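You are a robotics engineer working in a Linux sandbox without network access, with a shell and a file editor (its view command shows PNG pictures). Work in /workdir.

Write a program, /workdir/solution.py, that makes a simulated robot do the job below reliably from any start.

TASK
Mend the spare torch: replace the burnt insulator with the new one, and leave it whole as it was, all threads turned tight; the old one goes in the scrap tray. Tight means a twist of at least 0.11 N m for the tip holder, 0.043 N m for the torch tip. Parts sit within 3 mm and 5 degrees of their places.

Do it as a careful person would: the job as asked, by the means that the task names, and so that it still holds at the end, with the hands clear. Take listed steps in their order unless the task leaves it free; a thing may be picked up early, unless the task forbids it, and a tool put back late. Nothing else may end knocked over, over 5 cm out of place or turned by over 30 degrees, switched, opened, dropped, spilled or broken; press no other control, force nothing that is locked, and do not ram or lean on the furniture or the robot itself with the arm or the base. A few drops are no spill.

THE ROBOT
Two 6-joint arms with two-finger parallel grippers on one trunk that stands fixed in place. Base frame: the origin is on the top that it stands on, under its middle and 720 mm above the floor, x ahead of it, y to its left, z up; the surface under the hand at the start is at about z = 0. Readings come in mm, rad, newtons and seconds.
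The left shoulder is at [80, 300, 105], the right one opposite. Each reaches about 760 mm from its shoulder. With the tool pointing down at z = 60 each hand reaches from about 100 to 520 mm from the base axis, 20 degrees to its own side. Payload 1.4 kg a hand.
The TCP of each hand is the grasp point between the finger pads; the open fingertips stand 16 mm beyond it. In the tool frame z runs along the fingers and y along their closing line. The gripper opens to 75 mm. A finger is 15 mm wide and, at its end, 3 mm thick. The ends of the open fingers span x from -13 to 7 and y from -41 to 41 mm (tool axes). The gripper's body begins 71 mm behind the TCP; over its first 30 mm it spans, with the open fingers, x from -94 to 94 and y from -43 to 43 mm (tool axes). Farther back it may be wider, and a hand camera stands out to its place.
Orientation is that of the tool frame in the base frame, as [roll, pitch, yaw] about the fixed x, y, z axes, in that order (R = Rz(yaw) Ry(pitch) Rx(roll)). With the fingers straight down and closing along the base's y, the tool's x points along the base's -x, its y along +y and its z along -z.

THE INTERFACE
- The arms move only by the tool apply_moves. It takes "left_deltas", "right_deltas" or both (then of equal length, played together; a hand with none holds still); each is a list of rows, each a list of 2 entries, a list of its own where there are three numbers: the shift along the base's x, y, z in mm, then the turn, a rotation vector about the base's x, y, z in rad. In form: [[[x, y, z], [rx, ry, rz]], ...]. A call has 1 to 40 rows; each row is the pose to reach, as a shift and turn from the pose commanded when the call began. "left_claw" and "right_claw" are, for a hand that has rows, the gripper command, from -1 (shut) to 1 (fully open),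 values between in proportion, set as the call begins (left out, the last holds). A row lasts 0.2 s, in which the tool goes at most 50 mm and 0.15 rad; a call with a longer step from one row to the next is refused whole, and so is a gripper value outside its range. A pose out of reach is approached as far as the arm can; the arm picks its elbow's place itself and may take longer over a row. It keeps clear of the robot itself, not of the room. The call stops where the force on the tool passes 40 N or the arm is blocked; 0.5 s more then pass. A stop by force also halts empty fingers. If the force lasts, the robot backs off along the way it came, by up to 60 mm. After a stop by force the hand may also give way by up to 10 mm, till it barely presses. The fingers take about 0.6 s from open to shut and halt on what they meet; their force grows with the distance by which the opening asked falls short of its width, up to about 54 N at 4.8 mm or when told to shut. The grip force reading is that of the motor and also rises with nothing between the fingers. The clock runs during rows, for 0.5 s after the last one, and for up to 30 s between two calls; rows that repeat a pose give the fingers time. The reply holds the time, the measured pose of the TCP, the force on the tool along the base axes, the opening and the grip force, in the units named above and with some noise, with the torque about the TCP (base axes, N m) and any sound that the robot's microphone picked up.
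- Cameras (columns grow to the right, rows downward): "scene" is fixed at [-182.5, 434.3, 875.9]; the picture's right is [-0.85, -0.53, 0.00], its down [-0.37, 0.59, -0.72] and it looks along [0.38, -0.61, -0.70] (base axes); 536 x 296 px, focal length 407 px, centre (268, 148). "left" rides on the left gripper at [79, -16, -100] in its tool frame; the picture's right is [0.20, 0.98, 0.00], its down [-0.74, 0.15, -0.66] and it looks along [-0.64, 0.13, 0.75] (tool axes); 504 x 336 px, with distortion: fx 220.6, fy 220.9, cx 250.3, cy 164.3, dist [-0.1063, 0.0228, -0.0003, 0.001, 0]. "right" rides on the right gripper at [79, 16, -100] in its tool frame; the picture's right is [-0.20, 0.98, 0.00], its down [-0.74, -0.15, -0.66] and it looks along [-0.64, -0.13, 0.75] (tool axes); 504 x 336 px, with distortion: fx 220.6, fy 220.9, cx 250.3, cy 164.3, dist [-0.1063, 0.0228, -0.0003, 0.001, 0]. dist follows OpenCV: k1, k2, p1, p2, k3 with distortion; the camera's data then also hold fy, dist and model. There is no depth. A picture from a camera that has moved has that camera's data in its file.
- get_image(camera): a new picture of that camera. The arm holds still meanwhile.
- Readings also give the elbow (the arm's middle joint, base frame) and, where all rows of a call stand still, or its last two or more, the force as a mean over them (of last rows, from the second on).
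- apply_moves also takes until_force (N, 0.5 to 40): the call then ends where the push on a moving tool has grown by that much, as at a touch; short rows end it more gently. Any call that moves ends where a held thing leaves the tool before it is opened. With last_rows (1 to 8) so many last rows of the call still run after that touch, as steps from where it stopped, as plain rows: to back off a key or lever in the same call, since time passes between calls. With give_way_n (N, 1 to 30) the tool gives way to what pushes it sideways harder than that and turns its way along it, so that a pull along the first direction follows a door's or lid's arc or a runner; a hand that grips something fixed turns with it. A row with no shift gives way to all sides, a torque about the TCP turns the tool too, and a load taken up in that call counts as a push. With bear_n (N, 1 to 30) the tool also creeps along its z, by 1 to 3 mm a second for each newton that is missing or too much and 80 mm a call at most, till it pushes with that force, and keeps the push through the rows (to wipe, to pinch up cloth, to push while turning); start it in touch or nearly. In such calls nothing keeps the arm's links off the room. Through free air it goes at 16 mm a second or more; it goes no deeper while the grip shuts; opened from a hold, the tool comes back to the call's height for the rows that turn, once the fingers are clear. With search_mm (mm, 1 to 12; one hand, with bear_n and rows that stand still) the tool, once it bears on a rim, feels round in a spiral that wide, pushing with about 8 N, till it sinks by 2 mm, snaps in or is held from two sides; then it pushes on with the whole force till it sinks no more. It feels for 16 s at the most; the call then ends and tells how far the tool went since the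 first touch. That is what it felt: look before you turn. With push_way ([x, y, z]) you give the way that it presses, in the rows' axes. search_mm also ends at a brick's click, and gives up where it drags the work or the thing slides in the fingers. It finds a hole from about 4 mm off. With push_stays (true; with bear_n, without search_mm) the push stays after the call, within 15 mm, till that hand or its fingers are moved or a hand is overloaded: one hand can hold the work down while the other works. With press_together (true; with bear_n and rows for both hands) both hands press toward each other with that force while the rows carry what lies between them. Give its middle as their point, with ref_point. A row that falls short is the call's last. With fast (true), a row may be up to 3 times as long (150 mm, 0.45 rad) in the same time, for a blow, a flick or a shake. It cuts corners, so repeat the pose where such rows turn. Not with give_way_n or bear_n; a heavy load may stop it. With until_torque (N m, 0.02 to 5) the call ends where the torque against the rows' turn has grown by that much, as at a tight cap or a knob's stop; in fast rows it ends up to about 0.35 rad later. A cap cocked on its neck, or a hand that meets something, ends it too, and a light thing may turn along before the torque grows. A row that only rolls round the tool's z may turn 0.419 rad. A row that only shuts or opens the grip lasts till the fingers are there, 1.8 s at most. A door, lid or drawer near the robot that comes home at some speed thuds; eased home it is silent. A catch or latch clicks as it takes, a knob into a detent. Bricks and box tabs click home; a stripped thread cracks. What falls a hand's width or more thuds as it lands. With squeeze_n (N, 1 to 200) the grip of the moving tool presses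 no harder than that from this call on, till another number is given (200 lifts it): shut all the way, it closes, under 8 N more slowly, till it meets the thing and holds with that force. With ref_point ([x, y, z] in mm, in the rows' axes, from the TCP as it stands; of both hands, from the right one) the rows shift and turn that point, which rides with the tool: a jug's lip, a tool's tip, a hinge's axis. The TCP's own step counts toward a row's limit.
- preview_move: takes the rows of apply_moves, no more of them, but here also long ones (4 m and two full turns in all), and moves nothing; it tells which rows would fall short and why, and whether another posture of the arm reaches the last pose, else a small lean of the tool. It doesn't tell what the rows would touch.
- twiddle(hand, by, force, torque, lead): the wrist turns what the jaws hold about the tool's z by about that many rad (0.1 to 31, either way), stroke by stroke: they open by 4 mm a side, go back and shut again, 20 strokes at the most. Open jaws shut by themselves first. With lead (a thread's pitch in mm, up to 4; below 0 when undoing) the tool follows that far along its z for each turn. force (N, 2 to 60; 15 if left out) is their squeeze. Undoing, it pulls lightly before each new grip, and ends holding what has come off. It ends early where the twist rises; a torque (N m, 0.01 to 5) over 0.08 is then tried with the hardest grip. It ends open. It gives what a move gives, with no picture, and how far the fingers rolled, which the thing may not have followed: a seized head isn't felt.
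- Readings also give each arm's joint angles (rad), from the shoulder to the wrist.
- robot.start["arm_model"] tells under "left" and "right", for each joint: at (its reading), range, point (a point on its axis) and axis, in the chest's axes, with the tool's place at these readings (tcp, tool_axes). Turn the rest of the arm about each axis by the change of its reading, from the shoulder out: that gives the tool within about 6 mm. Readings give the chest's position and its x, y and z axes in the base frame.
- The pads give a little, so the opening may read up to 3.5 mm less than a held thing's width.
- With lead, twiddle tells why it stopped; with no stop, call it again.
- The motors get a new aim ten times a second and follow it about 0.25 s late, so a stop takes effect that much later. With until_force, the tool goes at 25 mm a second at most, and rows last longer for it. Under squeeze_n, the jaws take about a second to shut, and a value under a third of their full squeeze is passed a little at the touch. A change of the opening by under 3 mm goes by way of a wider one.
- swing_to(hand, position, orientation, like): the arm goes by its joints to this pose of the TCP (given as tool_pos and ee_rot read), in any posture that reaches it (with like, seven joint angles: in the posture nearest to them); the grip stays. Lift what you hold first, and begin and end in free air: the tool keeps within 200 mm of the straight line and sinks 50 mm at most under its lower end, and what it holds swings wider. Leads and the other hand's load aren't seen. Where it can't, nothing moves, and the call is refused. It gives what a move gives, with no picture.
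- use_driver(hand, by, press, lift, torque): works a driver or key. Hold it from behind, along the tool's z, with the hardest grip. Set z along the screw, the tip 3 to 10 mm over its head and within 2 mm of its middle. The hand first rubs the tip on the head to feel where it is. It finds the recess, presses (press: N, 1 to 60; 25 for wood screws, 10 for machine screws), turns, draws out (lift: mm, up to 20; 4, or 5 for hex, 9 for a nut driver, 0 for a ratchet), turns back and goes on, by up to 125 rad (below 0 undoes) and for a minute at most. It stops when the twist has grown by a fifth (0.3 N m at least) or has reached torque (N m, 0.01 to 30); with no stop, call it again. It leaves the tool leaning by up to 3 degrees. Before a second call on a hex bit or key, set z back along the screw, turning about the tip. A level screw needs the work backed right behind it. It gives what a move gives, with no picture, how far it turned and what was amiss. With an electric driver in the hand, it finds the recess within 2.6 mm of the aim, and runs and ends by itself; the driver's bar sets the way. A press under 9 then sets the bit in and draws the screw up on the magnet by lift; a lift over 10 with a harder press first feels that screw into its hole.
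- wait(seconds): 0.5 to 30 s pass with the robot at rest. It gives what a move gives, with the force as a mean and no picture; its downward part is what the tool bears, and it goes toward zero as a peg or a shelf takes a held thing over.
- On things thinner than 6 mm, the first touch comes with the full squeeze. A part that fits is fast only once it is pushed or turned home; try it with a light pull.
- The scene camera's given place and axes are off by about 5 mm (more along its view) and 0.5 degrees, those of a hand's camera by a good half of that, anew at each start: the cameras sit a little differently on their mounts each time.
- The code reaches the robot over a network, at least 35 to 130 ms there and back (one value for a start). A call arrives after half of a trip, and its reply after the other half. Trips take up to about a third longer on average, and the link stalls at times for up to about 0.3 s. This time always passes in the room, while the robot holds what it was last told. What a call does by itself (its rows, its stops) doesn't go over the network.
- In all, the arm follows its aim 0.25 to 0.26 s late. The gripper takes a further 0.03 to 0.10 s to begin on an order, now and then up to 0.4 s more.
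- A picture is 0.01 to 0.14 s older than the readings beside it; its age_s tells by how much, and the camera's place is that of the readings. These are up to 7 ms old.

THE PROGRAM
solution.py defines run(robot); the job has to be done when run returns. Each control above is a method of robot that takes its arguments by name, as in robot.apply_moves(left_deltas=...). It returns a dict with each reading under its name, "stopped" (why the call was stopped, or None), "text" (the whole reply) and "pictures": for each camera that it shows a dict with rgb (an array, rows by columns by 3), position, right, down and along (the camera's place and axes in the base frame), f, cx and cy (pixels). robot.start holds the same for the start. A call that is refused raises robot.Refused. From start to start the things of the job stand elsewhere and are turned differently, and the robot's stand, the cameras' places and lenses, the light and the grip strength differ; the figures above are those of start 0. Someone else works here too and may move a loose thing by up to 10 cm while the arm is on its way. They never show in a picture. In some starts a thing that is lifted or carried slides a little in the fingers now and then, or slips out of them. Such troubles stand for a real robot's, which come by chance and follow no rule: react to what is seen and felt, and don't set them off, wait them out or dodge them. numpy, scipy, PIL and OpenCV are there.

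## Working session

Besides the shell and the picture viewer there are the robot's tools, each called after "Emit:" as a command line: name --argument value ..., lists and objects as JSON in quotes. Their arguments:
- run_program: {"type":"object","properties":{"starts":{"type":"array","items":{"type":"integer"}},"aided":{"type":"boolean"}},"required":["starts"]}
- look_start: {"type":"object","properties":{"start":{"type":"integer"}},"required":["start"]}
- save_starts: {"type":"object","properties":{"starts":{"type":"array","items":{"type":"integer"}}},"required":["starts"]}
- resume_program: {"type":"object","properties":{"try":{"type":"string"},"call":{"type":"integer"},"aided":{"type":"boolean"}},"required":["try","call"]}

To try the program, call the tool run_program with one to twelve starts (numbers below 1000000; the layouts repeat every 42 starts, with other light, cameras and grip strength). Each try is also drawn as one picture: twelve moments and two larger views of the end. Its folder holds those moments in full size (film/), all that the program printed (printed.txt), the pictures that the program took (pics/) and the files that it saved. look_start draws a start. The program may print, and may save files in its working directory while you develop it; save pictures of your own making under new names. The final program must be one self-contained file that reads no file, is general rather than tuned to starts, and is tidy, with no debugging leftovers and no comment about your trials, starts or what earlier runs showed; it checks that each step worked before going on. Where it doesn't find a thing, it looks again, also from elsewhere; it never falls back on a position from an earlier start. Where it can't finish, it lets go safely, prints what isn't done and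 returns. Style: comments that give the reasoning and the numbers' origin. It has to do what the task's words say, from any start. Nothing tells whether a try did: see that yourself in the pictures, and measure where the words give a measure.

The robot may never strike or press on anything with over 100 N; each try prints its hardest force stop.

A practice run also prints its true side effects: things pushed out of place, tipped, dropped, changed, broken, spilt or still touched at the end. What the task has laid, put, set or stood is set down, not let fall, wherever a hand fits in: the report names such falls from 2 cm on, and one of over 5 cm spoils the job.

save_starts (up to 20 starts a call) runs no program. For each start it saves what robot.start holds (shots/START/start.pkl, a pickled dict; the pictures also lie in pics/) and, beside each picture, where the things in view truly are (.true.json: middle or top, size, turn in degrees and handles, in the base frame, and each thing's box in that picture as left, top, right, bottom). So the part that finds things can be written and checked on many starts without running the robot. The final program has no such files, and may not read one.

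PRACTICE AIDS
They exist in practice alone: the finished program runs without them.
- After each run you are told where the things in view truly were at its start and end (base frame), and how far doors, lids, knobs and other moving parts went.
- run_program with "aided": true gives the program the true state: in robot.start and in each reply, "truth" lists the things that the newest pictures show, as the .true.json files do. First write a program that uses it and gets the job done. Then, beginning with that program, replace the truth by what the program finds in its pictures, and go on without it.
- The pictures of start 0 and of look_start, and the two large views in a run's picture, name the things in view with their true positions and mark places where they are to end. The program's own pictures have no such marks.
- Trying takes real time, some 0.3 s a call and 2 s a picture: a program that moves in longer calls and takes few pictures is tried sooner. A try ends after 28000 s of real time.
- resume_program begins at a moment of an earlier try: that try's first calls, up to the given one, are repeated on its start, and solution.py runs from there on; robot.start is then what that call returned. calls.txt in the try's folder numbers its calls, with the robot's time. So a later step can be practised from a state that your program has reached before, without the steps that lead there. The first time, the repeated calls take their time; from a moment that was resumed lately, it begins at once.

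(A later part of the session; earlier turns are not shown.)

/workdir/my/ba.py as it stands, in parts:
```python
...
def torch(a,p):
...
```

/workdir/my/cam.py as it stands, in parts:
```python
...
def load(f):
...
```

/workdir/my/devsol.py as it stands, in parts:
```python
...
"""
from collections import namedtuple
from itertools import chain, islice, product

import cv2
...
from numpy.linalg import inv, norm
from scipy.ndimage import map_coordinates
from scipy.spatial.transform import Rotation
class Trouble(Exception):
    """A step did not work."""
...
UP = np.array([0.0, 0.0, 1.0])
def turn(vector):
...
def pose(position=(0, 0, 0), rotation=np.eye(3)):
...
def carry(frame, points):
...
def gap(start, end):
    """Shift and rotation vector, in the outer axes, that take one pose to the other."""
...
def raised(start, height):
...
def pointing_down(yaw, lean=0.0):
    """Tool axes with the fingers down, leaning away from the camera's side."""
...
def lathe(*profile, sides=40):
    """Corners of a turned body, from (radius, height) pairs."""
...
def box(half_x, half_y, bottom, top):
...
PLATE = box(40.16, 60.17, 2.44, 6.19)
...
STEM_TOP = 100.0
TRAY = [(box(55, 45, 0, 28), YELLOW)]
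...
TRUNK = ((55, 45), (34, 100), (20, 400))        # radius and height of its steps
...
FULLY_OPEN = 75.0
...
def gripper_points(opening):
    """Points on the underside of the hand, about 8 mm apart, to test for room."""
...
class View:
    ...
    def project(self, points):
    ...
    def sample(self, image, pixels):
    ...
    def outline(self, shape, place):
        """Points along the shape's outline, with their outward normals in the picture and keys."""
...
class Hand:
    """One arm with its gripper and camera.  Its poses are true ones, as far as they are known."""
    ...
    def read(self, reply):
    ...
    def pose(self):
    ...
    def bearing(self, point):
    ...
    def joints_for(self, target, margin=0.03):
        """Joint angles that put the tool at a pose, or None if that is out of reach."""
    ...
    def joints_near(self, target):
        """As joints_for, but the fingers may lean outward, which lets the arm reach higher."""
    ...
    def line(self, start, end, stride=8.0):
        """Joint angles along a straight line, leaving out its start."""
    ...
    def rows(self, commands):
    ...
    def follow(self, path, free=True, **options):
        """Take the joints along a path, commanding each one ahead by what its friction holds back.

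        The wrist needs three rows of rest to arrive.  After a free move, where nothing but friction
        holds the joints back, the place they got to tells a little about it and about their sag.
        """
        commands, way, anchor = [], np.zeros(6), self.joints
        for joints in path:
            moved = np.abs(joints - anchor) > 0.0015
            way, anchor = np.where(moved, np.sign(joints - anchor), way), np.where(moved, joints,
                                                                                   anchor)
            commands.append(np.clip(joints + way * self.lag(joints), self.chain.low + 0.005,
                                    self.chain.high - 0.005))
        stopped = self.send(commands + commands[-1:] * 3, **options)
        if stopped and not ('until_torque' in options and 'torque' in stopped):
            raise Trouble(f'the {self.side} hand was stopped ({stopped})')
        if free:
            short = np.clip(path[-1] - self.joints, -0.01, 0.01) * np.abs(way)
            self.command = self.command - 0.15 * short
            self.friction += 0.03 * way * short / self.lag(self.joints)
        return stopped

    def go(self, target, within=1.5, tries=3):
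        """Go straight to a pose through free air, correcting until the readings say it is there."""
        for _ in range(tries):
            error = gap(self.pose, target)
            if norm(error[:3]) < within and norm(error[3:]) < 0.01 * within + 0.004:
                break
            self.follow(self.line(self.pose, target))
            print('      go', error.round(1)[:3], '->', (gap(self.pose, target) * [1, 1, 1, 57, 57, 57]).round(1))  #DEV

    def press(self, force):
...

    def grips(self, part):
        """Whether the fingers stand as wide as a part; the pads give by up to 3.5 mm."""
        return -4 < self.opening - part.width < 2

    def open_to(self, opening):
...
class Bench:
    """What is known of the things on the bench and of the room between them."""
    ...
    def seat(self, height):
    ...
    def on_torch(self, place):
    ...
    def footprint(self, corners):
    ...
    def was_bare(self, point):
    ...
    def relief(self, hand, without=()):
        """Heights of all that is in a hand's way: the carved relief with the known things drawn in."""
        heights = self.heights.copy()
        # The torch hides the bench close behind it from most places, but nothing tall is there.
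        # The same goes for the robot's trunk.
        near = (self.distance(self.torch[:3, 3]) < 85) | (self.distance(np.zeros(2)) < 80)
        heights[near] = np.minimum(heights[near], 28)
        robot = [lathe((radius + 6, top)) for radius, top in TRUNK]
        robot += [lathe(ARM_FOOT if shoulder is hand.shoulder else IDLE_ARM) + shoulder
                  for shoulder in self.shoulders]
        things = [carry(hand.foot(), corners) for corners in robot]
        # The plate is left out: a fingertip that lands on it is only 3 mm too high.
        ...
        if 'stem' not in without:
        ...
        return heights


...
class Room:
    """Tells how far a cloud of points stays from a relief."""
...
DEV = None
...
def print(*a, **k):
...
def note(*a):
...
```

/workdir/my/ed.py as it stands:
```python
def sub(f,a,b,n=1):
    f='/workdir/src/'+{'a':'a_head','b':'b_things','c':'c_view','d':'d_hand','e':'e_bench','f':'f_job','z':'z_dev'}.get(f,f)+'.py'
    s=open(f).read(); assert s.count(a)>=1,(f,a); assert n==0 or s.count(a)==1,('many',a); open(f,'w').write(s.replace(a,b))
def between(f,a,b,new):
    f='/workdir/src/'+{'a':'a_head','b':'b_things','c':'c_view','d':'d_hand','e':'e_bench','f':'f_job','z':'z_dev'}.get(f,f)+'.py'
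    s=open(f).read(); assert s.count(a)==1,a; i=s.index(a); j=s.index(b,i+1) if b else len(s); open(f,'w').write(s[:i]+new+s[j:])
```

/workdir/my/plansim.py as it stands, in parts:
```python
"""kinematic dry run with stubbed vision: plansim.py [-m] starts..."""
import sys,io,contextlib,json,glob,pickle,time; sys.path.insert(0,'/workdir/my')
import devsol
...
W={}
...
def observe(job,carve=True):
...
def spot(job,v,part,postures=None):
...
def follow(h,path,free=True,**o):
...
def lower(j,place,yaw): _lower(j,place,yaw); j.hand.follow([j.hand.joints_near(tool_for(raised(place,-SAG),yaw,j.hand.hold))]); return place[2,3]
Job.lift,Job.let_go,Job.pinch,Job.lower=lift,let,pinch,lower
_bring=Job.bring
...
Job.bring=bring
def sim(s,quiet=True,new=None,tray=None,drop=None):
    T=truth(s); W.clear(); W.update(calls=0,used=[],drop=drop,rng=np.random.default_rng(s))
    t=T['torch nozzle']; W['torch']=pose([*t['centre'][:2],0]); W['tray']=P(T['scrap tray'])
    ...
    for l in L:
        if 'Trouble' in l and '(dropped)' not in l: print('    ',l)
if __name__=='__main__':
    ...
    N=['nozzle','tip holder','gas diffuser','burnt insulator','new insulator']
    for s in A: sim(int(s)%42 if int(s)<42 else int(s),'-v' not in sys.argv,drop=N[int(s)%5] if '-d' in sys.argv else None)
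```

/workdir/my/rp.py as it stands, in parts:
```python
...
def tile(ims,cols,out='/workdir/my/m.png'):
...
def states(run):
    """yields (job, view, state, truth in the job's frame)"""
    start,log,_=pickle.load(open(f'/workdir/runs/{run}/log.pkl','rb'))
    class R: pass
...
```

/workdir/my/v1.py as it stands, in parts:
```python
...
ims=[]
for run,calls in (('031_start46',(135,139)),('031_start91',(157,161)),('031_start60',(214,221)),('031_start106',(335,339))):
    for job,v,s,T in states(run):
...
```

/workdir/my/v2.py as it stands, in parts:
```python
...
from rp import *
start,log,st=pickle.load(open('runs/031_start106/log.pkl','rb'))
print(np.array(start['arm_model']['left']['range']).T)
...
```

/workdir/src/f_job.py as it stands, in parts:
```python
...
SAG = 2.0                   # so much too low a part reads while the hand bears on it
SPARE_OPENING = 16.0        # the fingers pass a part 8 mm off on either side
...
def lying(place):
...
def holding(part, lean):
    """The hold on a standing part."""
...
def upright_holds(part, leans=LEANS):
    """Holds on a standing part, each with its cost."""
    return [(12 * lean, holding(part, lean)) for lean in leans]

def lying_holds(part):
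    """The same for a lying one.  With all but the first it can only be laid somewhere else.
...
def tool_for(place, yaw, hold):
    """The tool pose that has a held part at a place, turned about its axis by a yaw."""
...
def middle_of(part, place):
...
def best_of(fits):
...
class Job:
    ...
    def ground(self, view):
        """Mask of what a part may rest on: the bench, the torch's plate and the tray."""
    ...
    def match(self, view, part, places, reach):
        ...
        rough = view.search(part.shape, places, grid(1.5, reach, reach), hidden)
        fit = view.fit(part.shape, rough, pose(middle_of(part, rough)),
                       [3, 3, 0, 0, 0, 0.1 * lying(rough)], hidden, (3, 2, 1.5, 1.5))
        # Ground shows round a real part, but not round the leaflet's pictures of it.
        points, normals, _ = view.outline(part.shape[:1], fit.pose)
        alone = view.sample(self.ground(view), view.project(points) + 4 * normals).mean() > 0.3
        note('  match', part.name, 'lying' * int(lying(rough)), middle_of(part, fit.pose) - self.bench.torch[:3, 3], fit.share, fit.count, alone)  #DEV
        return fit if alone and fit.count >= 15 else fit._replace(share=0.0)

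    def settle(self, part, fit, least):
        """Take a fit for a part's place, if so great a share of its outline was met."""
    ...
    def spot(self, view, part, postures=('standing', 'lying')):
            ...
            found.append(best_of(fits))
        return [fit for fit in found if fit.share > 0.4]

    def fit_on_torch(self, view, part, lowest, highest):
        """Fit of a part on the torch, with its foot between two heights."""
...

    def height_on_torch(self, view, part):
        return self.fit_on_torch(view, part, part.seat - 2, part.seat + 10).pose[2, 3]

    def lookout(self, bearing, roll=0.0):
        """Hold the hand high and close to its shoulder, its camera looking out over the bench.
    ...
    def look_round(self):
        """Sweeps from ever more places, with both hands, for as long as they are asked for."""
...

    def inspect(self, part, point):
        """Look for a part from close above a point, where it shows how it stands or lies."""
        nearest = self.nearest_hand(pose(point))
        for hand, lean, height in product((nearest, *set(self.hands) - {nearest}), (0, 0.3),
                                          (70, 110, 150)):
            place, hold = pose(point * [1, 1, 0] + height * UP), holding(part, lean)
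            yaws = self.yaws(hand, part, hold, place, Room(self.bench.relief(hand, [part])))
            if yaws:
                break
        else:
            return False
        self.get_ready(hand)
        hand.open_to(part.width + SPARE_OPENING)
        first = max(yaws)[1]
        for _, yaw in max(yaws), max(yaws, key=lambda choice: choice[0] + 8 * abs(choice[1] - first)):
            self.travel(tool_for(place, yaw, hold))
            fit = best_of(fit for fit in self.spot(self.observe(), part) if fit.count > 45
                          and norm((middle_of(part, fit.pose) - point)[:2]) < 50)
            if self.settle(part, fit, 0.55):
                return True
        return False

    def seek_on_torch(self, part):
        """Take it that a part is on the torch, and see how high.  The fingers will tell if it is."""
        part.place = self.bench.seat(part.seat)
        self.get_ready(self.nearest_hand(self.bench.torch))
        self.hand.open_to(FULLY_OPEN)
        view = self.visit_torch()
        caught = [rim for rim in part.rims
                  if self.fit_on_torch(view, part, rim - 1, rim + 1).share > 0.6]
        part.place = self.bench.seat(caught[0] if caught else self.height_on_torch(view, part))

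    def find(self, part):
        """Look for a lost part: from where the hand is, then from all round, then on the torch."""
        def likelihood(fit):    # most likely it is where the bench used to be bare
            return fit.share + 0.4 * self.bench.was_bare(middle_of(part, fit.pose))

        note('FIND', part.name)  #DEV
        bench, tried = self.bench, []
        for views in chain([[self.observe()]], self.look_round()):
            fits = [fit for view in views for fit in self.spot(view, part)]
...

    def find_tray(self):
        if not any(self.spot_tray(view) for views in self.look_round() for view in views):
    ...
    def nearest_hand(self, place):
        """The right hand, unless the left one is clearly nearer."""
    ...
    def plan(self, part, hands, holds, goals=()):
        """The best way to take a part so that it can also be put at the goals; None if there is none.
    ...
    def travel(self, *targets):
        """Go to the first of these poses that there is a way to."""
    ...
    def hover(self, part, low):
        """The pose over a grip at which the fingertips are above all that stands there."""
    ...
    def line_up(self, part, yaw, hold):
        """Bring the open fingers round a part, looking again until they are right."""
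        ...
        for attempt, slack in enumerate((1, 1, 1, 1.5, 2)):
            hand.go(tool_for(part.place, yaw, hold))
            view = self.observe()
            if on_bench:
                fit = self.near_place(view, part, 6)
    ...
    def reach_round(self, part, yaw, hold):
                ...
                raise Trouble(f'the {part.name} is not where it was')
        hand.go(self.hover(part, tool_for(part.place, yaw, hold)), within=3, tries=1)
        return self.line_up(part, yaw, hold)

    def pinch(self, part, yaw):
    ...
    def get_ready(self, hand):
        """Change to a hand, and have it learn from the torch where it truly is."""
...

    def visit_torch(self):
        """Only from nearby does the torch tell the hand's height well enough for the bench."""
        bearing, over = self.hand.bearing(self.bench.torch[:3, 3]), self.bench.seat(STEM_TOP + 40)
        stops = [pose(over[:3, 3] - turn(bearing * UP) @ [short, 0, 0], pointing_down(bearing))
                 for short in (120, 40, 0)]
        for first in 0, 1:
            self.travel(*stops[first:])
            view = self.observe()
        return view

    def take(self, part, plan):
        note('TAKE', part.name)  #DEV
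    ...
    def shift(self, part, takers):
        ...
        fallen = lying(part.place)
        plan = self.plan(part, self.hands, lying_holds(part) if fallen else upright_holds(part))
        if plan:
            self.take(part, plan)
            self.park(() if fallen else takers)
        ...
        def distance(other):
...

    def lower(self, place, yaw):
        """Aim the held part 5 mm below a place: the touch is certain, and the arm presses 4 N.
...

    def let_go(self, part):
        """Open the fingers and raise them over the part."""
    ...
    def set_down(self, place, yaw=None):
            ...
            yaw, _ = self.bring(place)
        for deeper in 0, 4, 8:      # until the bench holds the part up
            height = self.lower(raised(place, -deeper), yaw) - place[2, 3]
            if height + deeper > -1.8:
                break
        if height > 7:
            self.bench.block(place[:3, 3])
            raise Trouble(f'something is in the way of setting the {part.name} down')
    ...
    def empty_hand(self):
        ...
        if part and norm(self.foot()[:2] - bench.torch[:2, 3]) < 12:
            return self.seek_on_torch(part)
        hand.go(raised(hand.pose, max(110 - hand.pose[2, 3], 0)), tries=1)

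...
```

```bash
cd /workdir; cat > my/e1.py <<'EOF'
import sys; sys.path.insert(0,'/workdir/my')
from ed import *
sub('a',"from scipy.ndimage import map_coordinates","from scipy.ndimage import map_coordinates, maximum_filter1d")
sub('e',"""        heights = self.heights.copy()
""","""        heights = self.heights.copy()
        for row, before in zip(heights[1:], heights):       # going ahead, the leaflet's slope again
            np.minimum(row, np.maximum(maximum_filter1d(before, 3) + 2 * self.CELL, 30), out=row)
""")
sub('d',"""        if free:
""","""        if free and not self.touches():
""")
sub('d',"""            print('      go', error.round(1)[:3], '->', (gap(self.pose, target) * [1, 1, 1, 57, 57, 57]).round(1))  #DEV
""","""            print('      go', error.round(1)[:3], '->', (gap(self.pose, target) * [1, 1, 1, 57, 57, 57]).round(1), 'touch' * self.touches())  #DEV
            if self.touches():
                break
""")
sub('d',"""    def grips(self, part):""","""    def touches(self):
        \"\"\"Whether the hand rests on something; in free air it reads 2 N at most.\"\"\"
        return self.reply[f'{self.side}_contact_force'][2] > 3.5

    def grips(self, part):""")
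between('f',"        fit = view.fit(part.shape, rough, pose(middle_of(part, rough)),","    def settle(","""        fit = view.fit(part.shape, rough, pose(middle_of(part, rough)),
                       [3, 3, 0, 0, 0, 0.1 * lying(rough)], hidden, (3, 2, 1.5, 1.5))
        note('  match', part.name, 'lying' * int(lying(rough)), middle_of(part, fit.pose) - self.bench.torch[:3, 3], fit.share, fit.count)  #DEV
        return fit if fit.count >= 15 else fit._replace(share=0.0)

""")
sub('f',"""        return [fit for fit in found if fit.share > 0.4]
""","""        return [fit for fit in found if fit.share > 0.4 and self.on_ground(view, part, fit.pose)]

    def on_ground(self, view, part, place):
        \"\"\"Ground shows round a real part, but not round the leaflet's pictures of it.\"\"\"
        points, normals, _ = view.outline(part.shape[:1], place)
        return view.sample(self.ground(view), view.project(points) + 4 * normals).mean() > 0.3
""")
between('f',"    def inspect(self, part, point):","    def find_tray(self):",'''    def inspect(self, part, point):
        """Look for a part from close above a point, where it shows how it stands or lies."""
        nearest = self.nearest_hand(pose(point))
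        for hand, lean, height in product((nearest, *set(self.hands) - {nearest}),
                                          (0, 0.3, 0.6, -0.3), (70, 110, 150)):
            place, hold = pose(point * [1, 1, 0] + height * UP), holding(part, lean)
            yaws = self.yaws(hand, part, hold, place, Room(self.bench.relief(hand, [part])))
            if yaws:
                break
        else:
            return False
        self.get_ready(hand)
        hand.open_to(part.width + SPARE_OPENING)
        first = max(yaws)[1]
        for _, yaw in max(yaws), max(yaws, key=lambda choice: choice[0] + 8 * abs(choice[1] - first)):
            with suppress(Trouble):
                self.travel(tool_for(place, yaw, hold))
            fit = best_of(fit for fit in self.spot(self.observe(), part) if fit.count > 45
                          and norm((middle_of(part, fit.pose) - point)[:2]) < 50)
            if self.settle(part, fit, 0.55):
                return True
        return False

    def seek_on_torch(self, part, least):
        """See whether a part is on the torch: at its seat, or caught on an edge above it."""
        self.get_ready(self.nearest_hand(self.bench.torch))
        self.hand.open_to(FULLY_OPEN)
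        view = self.visit_torch()
        fits = [self.fit_on_torch(view, part, rim - 1, rim + 1) for rim in part.rims]
        fits = [fit for fit in fits if fit.share > 0.6] + [self.fit_near_seat(view, part)]
        if fits[0].share >= least:
            part.place = self.bench.seat(fits[0].pose[2, 3])

    def find(self, part):
        """Look for a lost part: from where the hand is, then from all round, then on the torch."""
        def likelihood(fit):    # most likely it is where the bench used to be bare
            return fit.share + 0.4 * self.bench.was_bare(middle_of(part, fit.pose))

        note('FIND', part.name)  #DEV
        bench = self.bench
        ruled_out = [(shoulder, 105) for shoulder in bench.shoulders]       # the arms' foot plates
        for views in chain([[self.observe()]], self.look_round()):
            fits = [fit for view in views for fit in self.spot(view, part)]
            for fit in sorted(fits, key=likelihood, reverse=True)[:8]:
                point = middle_of(part, fit.pose)
                if likelihood(fit) > 0.85 and all(norm(point - at) > by for at, by in ruled_out):
                    ruled_out.append((point, 25))
                    if self.inspect(part, point):
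                        return
        if not any(bench.on_torch(outer.place) for outer in bench.parts[:bench.parts.index(part)]):
            self.seek_on_torch(part, 0.5)
        if part.place is None:
            raise Trouble(f'the {part.name} was not found')

''')
sub('a',"from collections import namedtuple\n","from collections import namedtuple\nfrom contextlib import suppress\n")
sub('f',"""    def height_on_torch(self, view, part):
        return self.fit_on_torch(view, part, part.seat - 2, part.seat + 10).pose[2, 3]
""","""    def fit_near_seat(self, view, part):
        return self.fit_on_torch(view, part, part.seat - 2, part.seat + 10)

    def height_on_torch(self, view, part):
        return self.fit_near_seat(view, part).pose[2, 3]
""")
sub('f',"            return self.seek_on_torch(part)\n","            return self.seek_on_torch(part, 0.0)       # the fingers will tell if it is not there\n")
between('f','    def visit_torch(self):','    def take(self','''    def visit_torch(self):
        """Look at the torch from nearby, in two steps, from whichever side there is room on."""
        over = self.bench.seat(STEM_TOP + 40)[:3, 3]
        yaws = self.hand.bearing(over) + np.array([0, 0.4, -0.4, 0.8, -0.8, 1.2, -1.2])
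        for short in 120, 40:
            self.travel(*(pose(over - turn(yaw * UP) @ [short, 0, 0], pointing_down(yaw))
                          for yaw in yaws))
            view = self.observe()
        return view

''')
sub('f',"""            self.visit_torch()
        self.reach_round""","""            with suppress(Trouble):     # it is worth a detour, but the hand can do without
                self.visit_torch()
        self.reach_round""")
sub('f',"""            hand.go(tool_for(part.place, yaw, hold))
            view = self.observe()
            if on_bench:""","""            if on_bench and hand.touches():     # resting fingertips do not slide
                hand.go(raised(tool_for(part.place, yaw, hold), 6), tries=1)
            hand.go(tool_for(part.place, yaw, hold))
            view = self.observe()
            if on_bench:""")
sub('f',"""        hand.go(self.hover(part, tool_for(part.place, yaw, hold)), within=3, tries=1)
        return self.line_up(part, yaw, hold)
""","""        low = tool_for(part.place, yaw, hold)
        hand.go(self.hover(part, low), within=3, tries=1)
        # Away from the torch the hand's height can be 7 mm off: there the fingertips feel for it.
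        spare = carry(low, gripper_points(0))[:, 2].min() - carry(part.place, part.corners)[:, 2].min()
        if spare < 8 and norm(gap(self.bench.torch, low)[:2]) > 100:
            hand.go(raised(low, 10), tries=1)
            part.place = raised(part.place, min(self.touch_down(raised(low, -spare)), 9))
            note('  floor', planned[2, 3], '->', part.place[2, 3])  #DEV
        return self.line_up(part, yaw, hold)
""")
between('f','    def lower(self, place, yaw):','    def let_go(self','''    def bear_down(self, target):
        """Aim 5 mm below a pose: a touch there is certain, and the arm presses 4 N.

        Returns how far over the pose the hand was held up.
        """
        hand = self.hand
        hand.follow(hand.line(hand.pose, raised(target, -5), 2.5), free=False)
        note('  lowered', gap(target, hand.pose)[:3], hand.reply[hand.side + '_contact_force'], hand.reply[hand.side + '_moment'])  #DEV
        if hand.part and not hand.grips(hand.part):
            raise Trouble(f'the {hand.part.name} slipped out of the fingers')
        return gap(target, hand.pose)[2] + SAG

    def touch_down(self, target):
        """The same, but going deeper until something does hold the hand up."""
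        for deeper in 0, 4, 8:
            over = self.bear_down(raised(target, -deeper))
            if over > -1.8:
                break
        return over - deeper

    def lower(self, place, yaw):
        """Lower the held part to a place.  Returns the height that its foot got to."""
        return place[2, 3] + self.bear_down(tool_for(place, yaw, self.hand.hold))

''')
sub('f',"""        for deeper in 0, 4, 8:      # until the bench holds the part up
            height = self.lower(raised(place, -deeper), yaw) - place[2, 3]
            if height + deeper > -1.8:
                break
        if height > 7:
""","""        if self.touch_down(tool_for(place, yaw, hand.hold)) > 9:
""")
sub('f',"""        plan = self.plan(part, self.hands, lying_holds(part) if fallen else upright_holds(part))
""","""        plan = self.plan(part, self.hands, lying_holds(part) if fallen
                         else upright_holds(part, np.arange(-0.4, 0.75, 0.1)))
""")
sub('f',"return [(12 * lean, holding(part, lean)) for lean in leans]","return [(12 * abs(lean), holding(part, lean)) for lean in leans]")
s=open('/workdir/my/plansim.py').read()
s=s.replace("Job.lift,Job.let_go,Job.pinch,Job.lower=lift,let,pinch,lower","""def bear(j,t): j.hand.follow([j.hand.joints_near(raised(t,-SAG))]); return 0.
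Job.lift,Job.let_go,Job.pinch,Job.bear_down=lift,let,pinch,bear
Hand.touches=lambda h: False
_rr=Job.reach_round
def rr(j,p,yaw,hold):
    rng=W['rng']
    if W['move']==p.name and not j.bench.on_torch(p.place):
        W['move']=None; b=j.bench
        solid=np.zeros(Bench.CELLS,bool)
        for c in [W['leaf'],carry(W['tray'],TRAY[0][0]),W['block'],lathe(TRUNK[0]),carry(W['torch'],PLATE)]+[box(60,60,0,3)+h.shoulder for h in j.hands]+[carry(W[q.name],q.corners) for q in b.parts if q is not p and W.get(q.name) is not None]: solid|=b.footprint(c)
        d=cv2.distanceTransform((~solid).astype(np.uint8),cv2.DIST_L2,5)*Bench.CELL
        for _ in range(500):
            a=rng.uniform(0,6.28); pt=W[p.name][:3,3]+rng.uniform(50,100)*np.array([np.cos(a),np.sin(a),0])
            if MARGIN<d.flat[b.distance(pt).argmin()]-p.radius<MARGIN+25: W[p.name]=pose(pt); W['used'].append(f'MOVE{pt[:2].round()}'); break
    return _rr(j,p,yaw,hold)
Job.reach_round=rr
MARGIN=12""")
s=s.replace("def sim(s,quiet=True,new=None,tray=None,drop=None):","def sim(s,quiet=True,new=None,tray=None,drop=None,move=None,seed=0):").replace("drop=drop,rng=np.random.default_rng(s)","drop=drop,move=move,rng=np.random.default_rng(s+1000*seed)")
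s=s.replace("    for s in A: sim(int(s)%42 if int(s)<42 else int(s),'-v' not in sys.argv,drop=N[int(s)%5] if '-d' in sys.argv else None)","""    seed=int(os.environ.get('SEED',0)); M=[N[i] for i in (0,1,2,4)]
    for s in map(int,A): sim(s,'-v' not in sys.argv,drop=N[(s+seed)%5] if '-d' in sys.argv else None,move=M[(s+seed)%4] if '-m' in sys.argv else None,seed=seed)""")
s=s.replace("if 'Trouble' in l and '(dropped)' not in l:","if 'Trouble' in l and '(dropped)' not in l and 'not where it was.' not in l:")
open('/workdir/my/plansim.py','w').write(s)
EOF
python my/e1.py && python build.py off && (timeout 560 python my/plansim.py -m $(seq 0 2 41) > my/o1.txt & timeout 560 python my/plansim.py -m $(seq 1 2 41) > my/o2.txt; wait; cat my/o1.txt my/o2.txt | cut -c1-220)
```

```text
1908 lines
0 The torch is mended. | nozzle:r0.1 tip:r-0.0 gas:r0.0 burnt:r0.1 new:r0.0 gas:r0.0 tip:r0.0 MOVE[ 271. -279.] nozzle:r0.1 | calls 125 hit 0 minclear 9.0 10s
2 The torch is mended. | nozzle:r0.1 tip:r-0.0 gas:r-0.0 burnt:r-0.0 new:r0.0 MOVE[ 256. -277.] gas:r0.1 tip:r0.0 nozzle:r0.1 | calls 126 hit 0 minclear 9.0 12s
4 The torch is mended. | nozzle:r0.1 tip:r-0.0 gas:r-0.0 burnt:r0.3 new:r0.0 gas:r0.0 tip:r0.0 MOVE[ 189. -298.] nozzle:r-0.3 nozzle:r0.1 | calls 140 hit 14 minclear 9.0 15s
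6 The torch is mended. | nozzle:r0.1 tip:r0.0 gas:r0.0 burnt:r0.4 new:r0.0 MOVE[ 271. -196.] gas:r-0.0 tip:r-0.0 nozzle:r0.1 | calls 128 hit 0 minclear 9.0 17s
8 The torch is mended. | nozzle:r0.1 tip:r-0.0 gas:r-0.0 burnt:r0.0 new:r0.4 gas:r0.0 tip:r0.0 MOVE[ 222. -295.] nozzle:r0.1 | calls 131 hit 13 minclear 9.0 13s
10 The torch is mended. | nozzle:r0.1 tip:r0.0 gas:r0.0 burnt:r0.3 new:r0.0 MOVE[81. 17.] gas:r0.6 tip:r0.0 nozzle:r0.1 | calls 135 hit 20 minclear -6.0 21s
     Trouble in fitting the gas diffuser: the right hand has no free way to [87. 16. 58.].
12 The torch is mended. | nozzle:r0.1 tip:r-0.0 gas:r-0.0 burnt:r0.3 new:r0.1 gas:r0.0 tip:r0.0 MOVE[297. -79.] nozzle:r0.1 | calls 125 hit 0 minclear 9.0 11s
14 The torch is mended. | nozzle:r0.1 tip:r0.0 gas:r0.0 burnt:r0.3 new:r0.0 MOVE[ 257. -201.] gas:r-0.0 tip:r-0.0 nozzle:r0.1 | calls 127 hit 0 minclear 9.0 12s
16 The torch is mended. | nozzle:r0.1 tip:r-0.0 gas:r0.0 burnt:r0.0 new:r0.2 gas:r0.0 tip:r0.0 MOVE[ 224. -266.] nozzle:r0.1 | calls 126 hit 0 minclear 9.0 10s
18 The torch is mended. | nozzle:r0.1 tip:r0.0 gas:r0.0 burnt:r0.4 new:r0.0 MOVE[ 83. -77.] nozzle:r-0.0 gas:r0.5 tip:r0.0 nozzle:r0.1 | calls 144 hit 12 minclear 9.0 16s
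20 The torch is mended. | nozzle:r0.1 tip:r-0.0 gas:r0.0 burnt:r0.3 new:r0.0 gas:r0.0 tip:r0.0 MOVE[ 234. -118.] nozzle:r0.1 | calls 125 hit 0 minclear 9.0 8s
22 The torch is mended. | nozzle:r0.1 tip:r-0.0 gas:r0.0 burnt:r0.3 new:l-0.0 MOVE[ 297. -241.] gas:r0.0 tip:r0.0 nozzle:r0.1 | calls 142 hit 0 minclear 9.0 9s
24 The torch is mended. | nozzle:r0.1 tip:r0.0 gas:r0.0 burnt:r0.4 new:r0.0 gas:r0.0 tip:r-0.0 MOVE[281. -64.] nozzle:r0.1 | calls 126 hit 0 minclear 9.0 11s
26 The torch is mended. | nozzle:r0.1 tip:r-0.0 gas:r0.0 burnt:r0.3 new:r0.0 MOVE[198. -61.] gas:r0.4 tip:r0.0 nozzle:r0.1 | calls 122 hit 0 minclear 9.0 11s
28 The torch is mended. | nozzle:r0.1 tip:r-0.0 gas:r0.0 burnt:r0.0 new:r0.0 gas:r0.1 tip:r0.0 MOVE[ 357. -324.] nozzle:r0.4 | calls 133 hit 33 minclear 9.0 10s
30 The torch is mended. | nozzle:r0.1 tip:r-0.0 gas:r-0.0 burnt:r0.3 new:r0.0 MOVE[ 85. -50.] gas:r-0.0 tip:r0.0 nozzle:r0.1 | calls 126 hit 0 minclear 9.0 9s
32 The torch is mended. | nozzle:r0.1 tip:r0.0 gas:r0.0 burnt:r0.0 new:r0.0 gas:r0.0 tip:r-0.0 MOVE[ 277. -217.] nozzle:r0.1 | calls 134 hit 0 minclear 9.0 11s
34 The torch is mended. | nozzle:r0.1 tip:r0.0 gas:r0.0 burnt:r0.3 new:r0.0 MOVE[ 313. -182.] gas:r-0.0 tip:r-0.0 nozzle:r0.1 | calls 125 hit 3 minclear 9.0 10s
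36 The torch is mended. | nozzle:r0.1 tip:r-0.0 gas:r-0.0 burnt:r0.3 new:r0.0 gas:r0.0 tip:r0.0 MOVE[ 278. -249.] nozzle:r0.1 | calls 123 hit 0 minclear 9.0 10s
38 The torch is mended. | nozzle:r0.1 tip:r-0.0 gas:r-0.0 burnt:r0.3 new:r0.0 MOVE[88. -9.] gas:r0.6 tip:r0.0 nozzle:r0.1 | calls 136 hit 0 minclear -3.0 17s
     Trouble in fitting the gas diffuser: the right hand has no free way to [ 93. -11.  58.].
40 The torch is mended. | nozzle:r0.1 tip:r-0.0 gas:r-0.0 burnt:r0.3 new:l0.6 gas:r0.0 tip:r0.0 MOVE[ 184. -228.] nozzle:r0.1 | calls 171 hit 3 minclear 9.0 21s
     Trouble in fitting the new insulator: the left hand has no free way to [15. 97. 58.].
1 The torch is mended. | nozzle:r0.1 tip:r0.0 gas:r0.0 burnt:r0.3 new:r0.0 gas:r0.0 MOVE[ 87. -36.] tip:r-0.0 nozzle:r0.1 | calls 125 hit 0 minclear 9.0 11s
3 The torch is mended. | nozzle:r0.1 tip:r-0.0 gas:r0.0 burnt:r0.2 MOVE[ 145. -149.] new:r-0.0 gas:r0.0 tip:r0.0 nozzle:r0.1 | calls 124 hit 0 minclear 9.0 11s
5 The torch is mended. | nozzle:r0.1 tip:r0.0 gas:r0.0 burnt:r0.3 new:r0.0 gas:r0.0 MOVE[ 251. -258.] tip:r0.0 nozzle:r0.1 | calls 125 hit 0 minclear 9.0 12s
7 Not done: fitting the new insulator, fitting the gas diffuse | nozzle:r0.1 tip:r-0.0 gas:r0.0 burnt:r0.1 MOVE[  93. -190.] | calls 112 hit 0 minclear 9.0 24s
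     Trouble in fitting the new insulator: neither hand has a way to move the new insulator.
     Trouble in fitting the new insulator: neither hand has a way to move the new insulator.
     Trouble in fitting the new insulator: neither hand has a way to move the new insulator.
     Trouble in fitting the new insulator: neither hand has a way to move the new insulator.
     Trouble in fitting the new insulator: neither hand has a way to move the new insulator.
     Trouble in fitting the new insulator: neither hand has a way to move the new insulator.
9 The torch is mended. | nozzle:r0.1 tip:r-0.0 gas:r0.0 burnt:r0.3 new:l0.6 gas:r0.0 MOVE[ 214. -196.] tip:r-0.0 nozzle:r0.1 | calls 149 hit 0 minclear 9.0 18s
11 The torch is mended. | nozzle:r0.1 tip:r-0.0 gas:r0.0 burnt:r0.0 MOVE[ 285. -194.] new:r0.3 gas:r-0.0 tip:r0.0 nozzle:r0.1 | calls 124 hit 24 minclear 9.0 14sTraceback (most recent call last):
  File "/workdir/my/plansim.py", line 132, in <module>
    for s in map(int,A): sim(s,'-v' not in sys.argv,drop=N[(s+seed)%5] if '-d' in sys.argv else None,move=M[(s+seed)%4] if '-m' in sys.argv else None,seed=seed)
                         ~~~^^^^^^^^^^^^^^^^^^^^^^^^^^^^^^^^^^^^^^^^^^^^^^^^^^^^^^^^^^^^^^^^^^^^^^^^^^^^^^^^^^^^^^^^^^^^^^^^^^^^^^^^^^^^^^^^^^^^^^^^^^^^^^^^^^^^
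  File "/workdir/my/plansim.py", line 110, in sim
    t=T['torch nozzle']; W['torch']=pose([*t['centre'][:2],0]); W['tray']=P(T['scrap tray'])
      ~^^^^^^^^^^^^^^^^
KeyError: 'torch nozzle'
```

```bash
cd /workdir; cat > my/v5.py <<'EOF'
import sys; sys.path.insert(0,'/workdir/my')
from rp import *
ims=[]
for run,calls in (('031_start106',(165,214)),('031_start60',(221,)),('031_start91',(161,))):
  for job,v,s,T in states(run):
    if s['call'] in calls:
        off=np.array(pickle.load(open(f'runs/{run}/log.pkl','rb'))[0]['truth'][[t['name'] for t in pickle.load(open(f'runs/{run}/log.pkl','rb'))[0]['truth']].index('torch nozzle')]['centre'][:2])-job.bench.torch[:2,3]
        cy=300 if job.hand.side=='left' or run=='031_start91' else -300
        X,Y=np.mgrid[280:-120:-1,cy+200:cy-200:-1]
        uv=v.project(np.stack([X-off[0],Y-off[1],0*X],-1).astype(float)).astype(np.float32)
        im=np.clip(cv2.remap(v.image,uv[...,0],uv[...,1],1),0,255).astype(np.uint8)[...,::-1].copy()
        for k in range(0,400,50): im[k,::3]=255; im[::3,k]=255
        cv2.circle(im,(200,200),3,(0,0,255),-1); ims.append(im); print(off)
tile(ims,4)
EOF
python my/v5.py
```

```text
[6.25 6.54]
[6.25 6.54]
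[ -3.47 -13.46]
[-14.51  -1.09]
```

View /workdir/my/m.png

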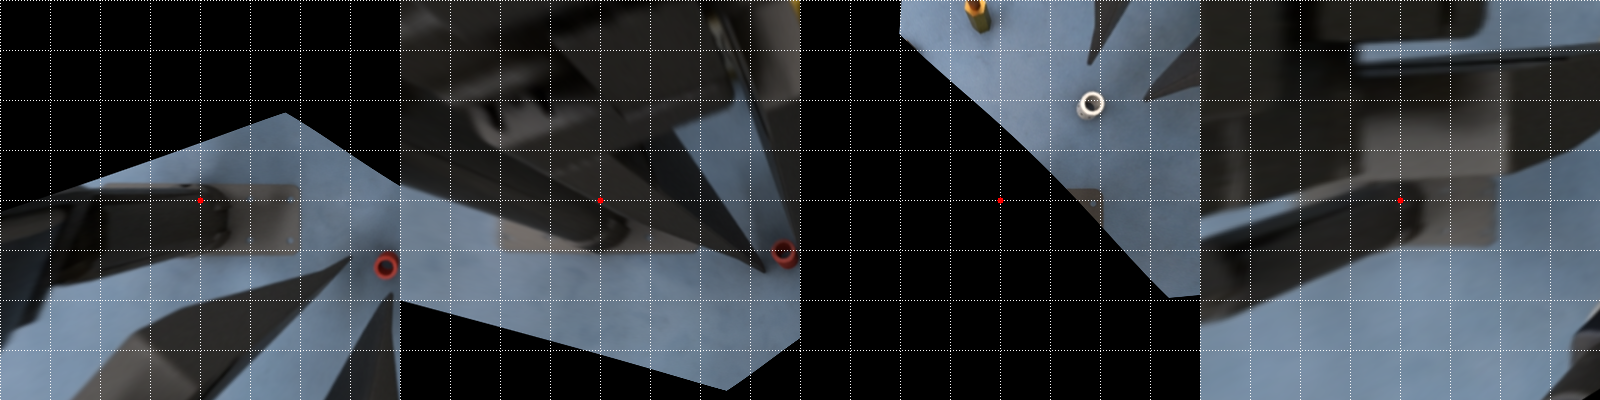

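```bash
cd /workdir; cat > exp/probe.py <<'EOF'

def _run(robot):
    job = Job(robot); h = job.hands[0]; out = []
    job.lookout(0.0)
    print('Trouble shoulder', h.shoulder, h.chain.points.round())
    for z in (20, 58, 100, 150):
        for lean in (-0.4, 0, 0.4):
            for swing in (0, 0.8, 1.57, 2.0):
                res = []
                for r in range(80, 190, 10):
                    t = pose(h.shoulder + [r, 0, z], pointing_down(swing, lean)); j = h.joints_for(t)
                    if j is None: res.append('-'); continue
                    far = h.joints_for(pose(h.shoulder + [200, 0, min(z + 40, 150)], pointing_down(swing, 0)))
                    rep = robot.preview_move(**h.rows([far, j]))
                    ok = 'short' not in rep['text']
                    res.append('o' if ok else 'X'); out.append((z, lean, swing, r, j, rep['text']))
                    if ok and res[-3:] == ['o', 'o', 'o']: break
                print('Trouble', z, lean, swing, ''.join(res))
    print('Trouble', out[0][-1], out[-1][-1])
    pickle.dump(out, open('probe.pkl', 'wb'))
EOF
EXP=exp/probe.py python build.py dev
```

```text
1928 lines
```

Emit:
run_program --starts '[5]' --aided true

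```text
start 5: the program ran to its end; ended at 32 s after 265 calls; force stops 0; side effects: none; picture: runs/032_start5/film.png
truly, at the start (base frame, mm): new insulator middle [125.0, -48.0, 6.0], turned 66.0 degrees; torch nozzle middle [215.0, -55.0, 94.0], turned -90.0 degrees; scrap tray top [195.0, 105.0, 4.0], turned -56.0 degrees; scrap tray middle [195.0, 105.0, 14.0], turned -56.0 degrees; leaflet middle [483.0, 3.0, 133.0], turned -75.0 degrees
truly, at the end (base frame, mm): new insulator middle [125.0, -48.0, 6.0], turned 66.0 degrees; torch nozzle middle [215.0, -55.0, 94.0], turned -90.0 degrees; scrap tray top [195.0, 105.0, 4.0], turned -56.0 degrees; scrap tray middle [195.0, 105.0, 14.0], turned -56.0 degrees; leaflet middle [483.0, 3.0, 133.0], turned -75.0 degrees
Trouble shoulder [  60.  -300.1    0. ] [[  60. -300.   64.]
 [  80. -300.  105.]
 [ 193. -299.  344.]
 [ 444. -296.  364.]
 [ 483. -296.  290.]
 [ 443. -296.  255.]]
Trouble 20 -0.4 0 XXXXooo
Trouble 20 -0.4 0.8 XXXXooo
Trouble 20 -0.4 1.57 XXXXooo
Trouble 20 -0.4 2.0 XXXXXXXooo
Trouble 20 0 0 XXXXXXXXXoo
Trouble 20 0 0.8 XXXXXooo
Trouble 20 0 1.57 XXXXXooo
Trouble 20 0 2.0 XXXXXXXooo
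Trouble 20 0.4 0 XXXXXXXXXXX
Trouble 20 0.4 0.8 XXXXooo
Trouble 20 0.4 1.57 XXXXXXooo
Trouble 20 0.4 2.0 -----------
Trouble 58 -0.4 0 XXooo
Trouble 58 -0.4 0.8 XXooo
Trouble 58 -0.4 1.57 XXXXXooo
Trouble 58 -0.4 2.0 XXXXXXXooo
Trouble 58 0 0 XXXXXXXooo
Trouble 58 0 0.8 XXXooo
Trouble 58 0 1.57 XXXXXooo
Trouble 58 0 2.0 XXXXXXooo
Trouble 58 0.4 0 XXXXXXXXXXX
Trouble 58 0.4 0.8 XXXXXooo
Trouble 58 0.4 1.57 XXXXXooo
Trouble 58 0.4 2.0 -----------
Trouble 100 -0.4 0 ooo
Trouble 100 -0.4 0.8 XXooo
Trouble 100 -0.4 1.57 -XXXooo
Trouble 100 -0.4 2.0 --XXXooo
Trouble 100 0 0 XXXooo
Trouble 100 0 0.8 XXooo
Trouble 100 0 1.57 XXXooo
Trouble 100 0 2.0 --XXooo
Trouble 100 0.4 0 XXXXXXXXXoo
Trouble 100 0.4 0.8 XXXooo
Trouble 100 0.4 1.57 ----ooo
Trouble 100 0.4 2.0 -----------
Trouble 150 -0.4 0 -----------
Trouble 150 -0.4 0.8 -----------
Trouble 150 -0.4 1.57 -----------
Trouble 150 -0.4 2.0 --------ooo
Trouble 150 0 0 ----ooo
Trouble 150 0 0.8 -----ooo
Trouble 150 0 1.57 --------ooo
Trouble 150 0 2.0 ----------o
Trouble 150 0.4 0 ooo
Trouble 150 0.4 0.8 ---ooo
Trouble 150 0.4 1.57 -----------
Trouble 150 0.4 2.0 -----------
Trouble right hand would fall short: row 2 (row 2: the arm would meet the robot's body; short by 53.0 mm and 0.175 rad; no clear posture reaches the last pose from here; it does with the tool turned by [-0.489, 0.0, 0.209] rad about the base axes) every row is in reach
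```

```bash
cd /workdir; cat > my/v6.py <<'EOF'
import sys; sys.path.insert(0,'/workdir/my')
from rp import *
out=pickle.load(open('runs/032_start5/probe.pkl','rb'))
P=gripper_points(37)
S=[(z,l,s,r,carry(pose([r,0,z],pointing_down(s,l)),P),'short' not in t) for z,l,s,r,j,t in out]
best=[]
for R in range(55,90,3):
  for H in range(100,200,10):
    for cx in (0,10,20):
        m=[not ((np.hypot(p[:,0]-cx,p[:,1])<R+3)&(p[:,2]<H+3)).any() for *_,p,ok in S]
        bad=sum(a and not s[-1] for a,s in zip(m,S)); lost=sum(not a and s[-1] for a,s in zip(m,S))
        best.append((bad*3+lost,bad,lost,R,H,cx))
print(sorted(best)[:8]); print([b for b in best if b[3:]==(73,130,0)])
for R,H,cx in ((72,130,0),sorted(best)[0][3:]):
    print([s[:4] for s in S if not s[-1] and not ((np.hypot(s[4][:,0]-cx,s[4][:,1])<R+3)&(s[4][:,2]<H+3)).any()])
EOF
python my/v6.py
```

```text
[(46, 2, 40, 58, 160, 10), (46, 6, 28, 61, 160, 0), (48, 2, 42, 67, 160, 0), (48, 3, 39, 55, 160, 10), (48, 3, 39, 64, 160, 0), (49, 10, 19, 58, 160, 0), (50, 4, 38, 58, 150, 10), (50, 6, 32, 61, 170, 0)]
[(92, 16, 44, 73, 130, 0)]
[(58, -0.4, 0, 90), (58, 0, 0, 90), (58, 0, 0, 100), (58, 0, 0, 110), (58, 0, 0, 120), (58, 0, 0, 130), (58, 0, 0, 140), (100, 0, 0, 90), (100, 0, 0, 100), (100, 0.4, 0, 100), (100, 0.4, 0, 110), (100, 0.4, 0, 120), (100, 0.4, 0, 130), (100, 0.4, 0, 140), (100, 0.4, 0, 150), (100, 0.4, 0, 160)]
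[(100, 0, 0, 90), (100, 0, 0, 100)]
```

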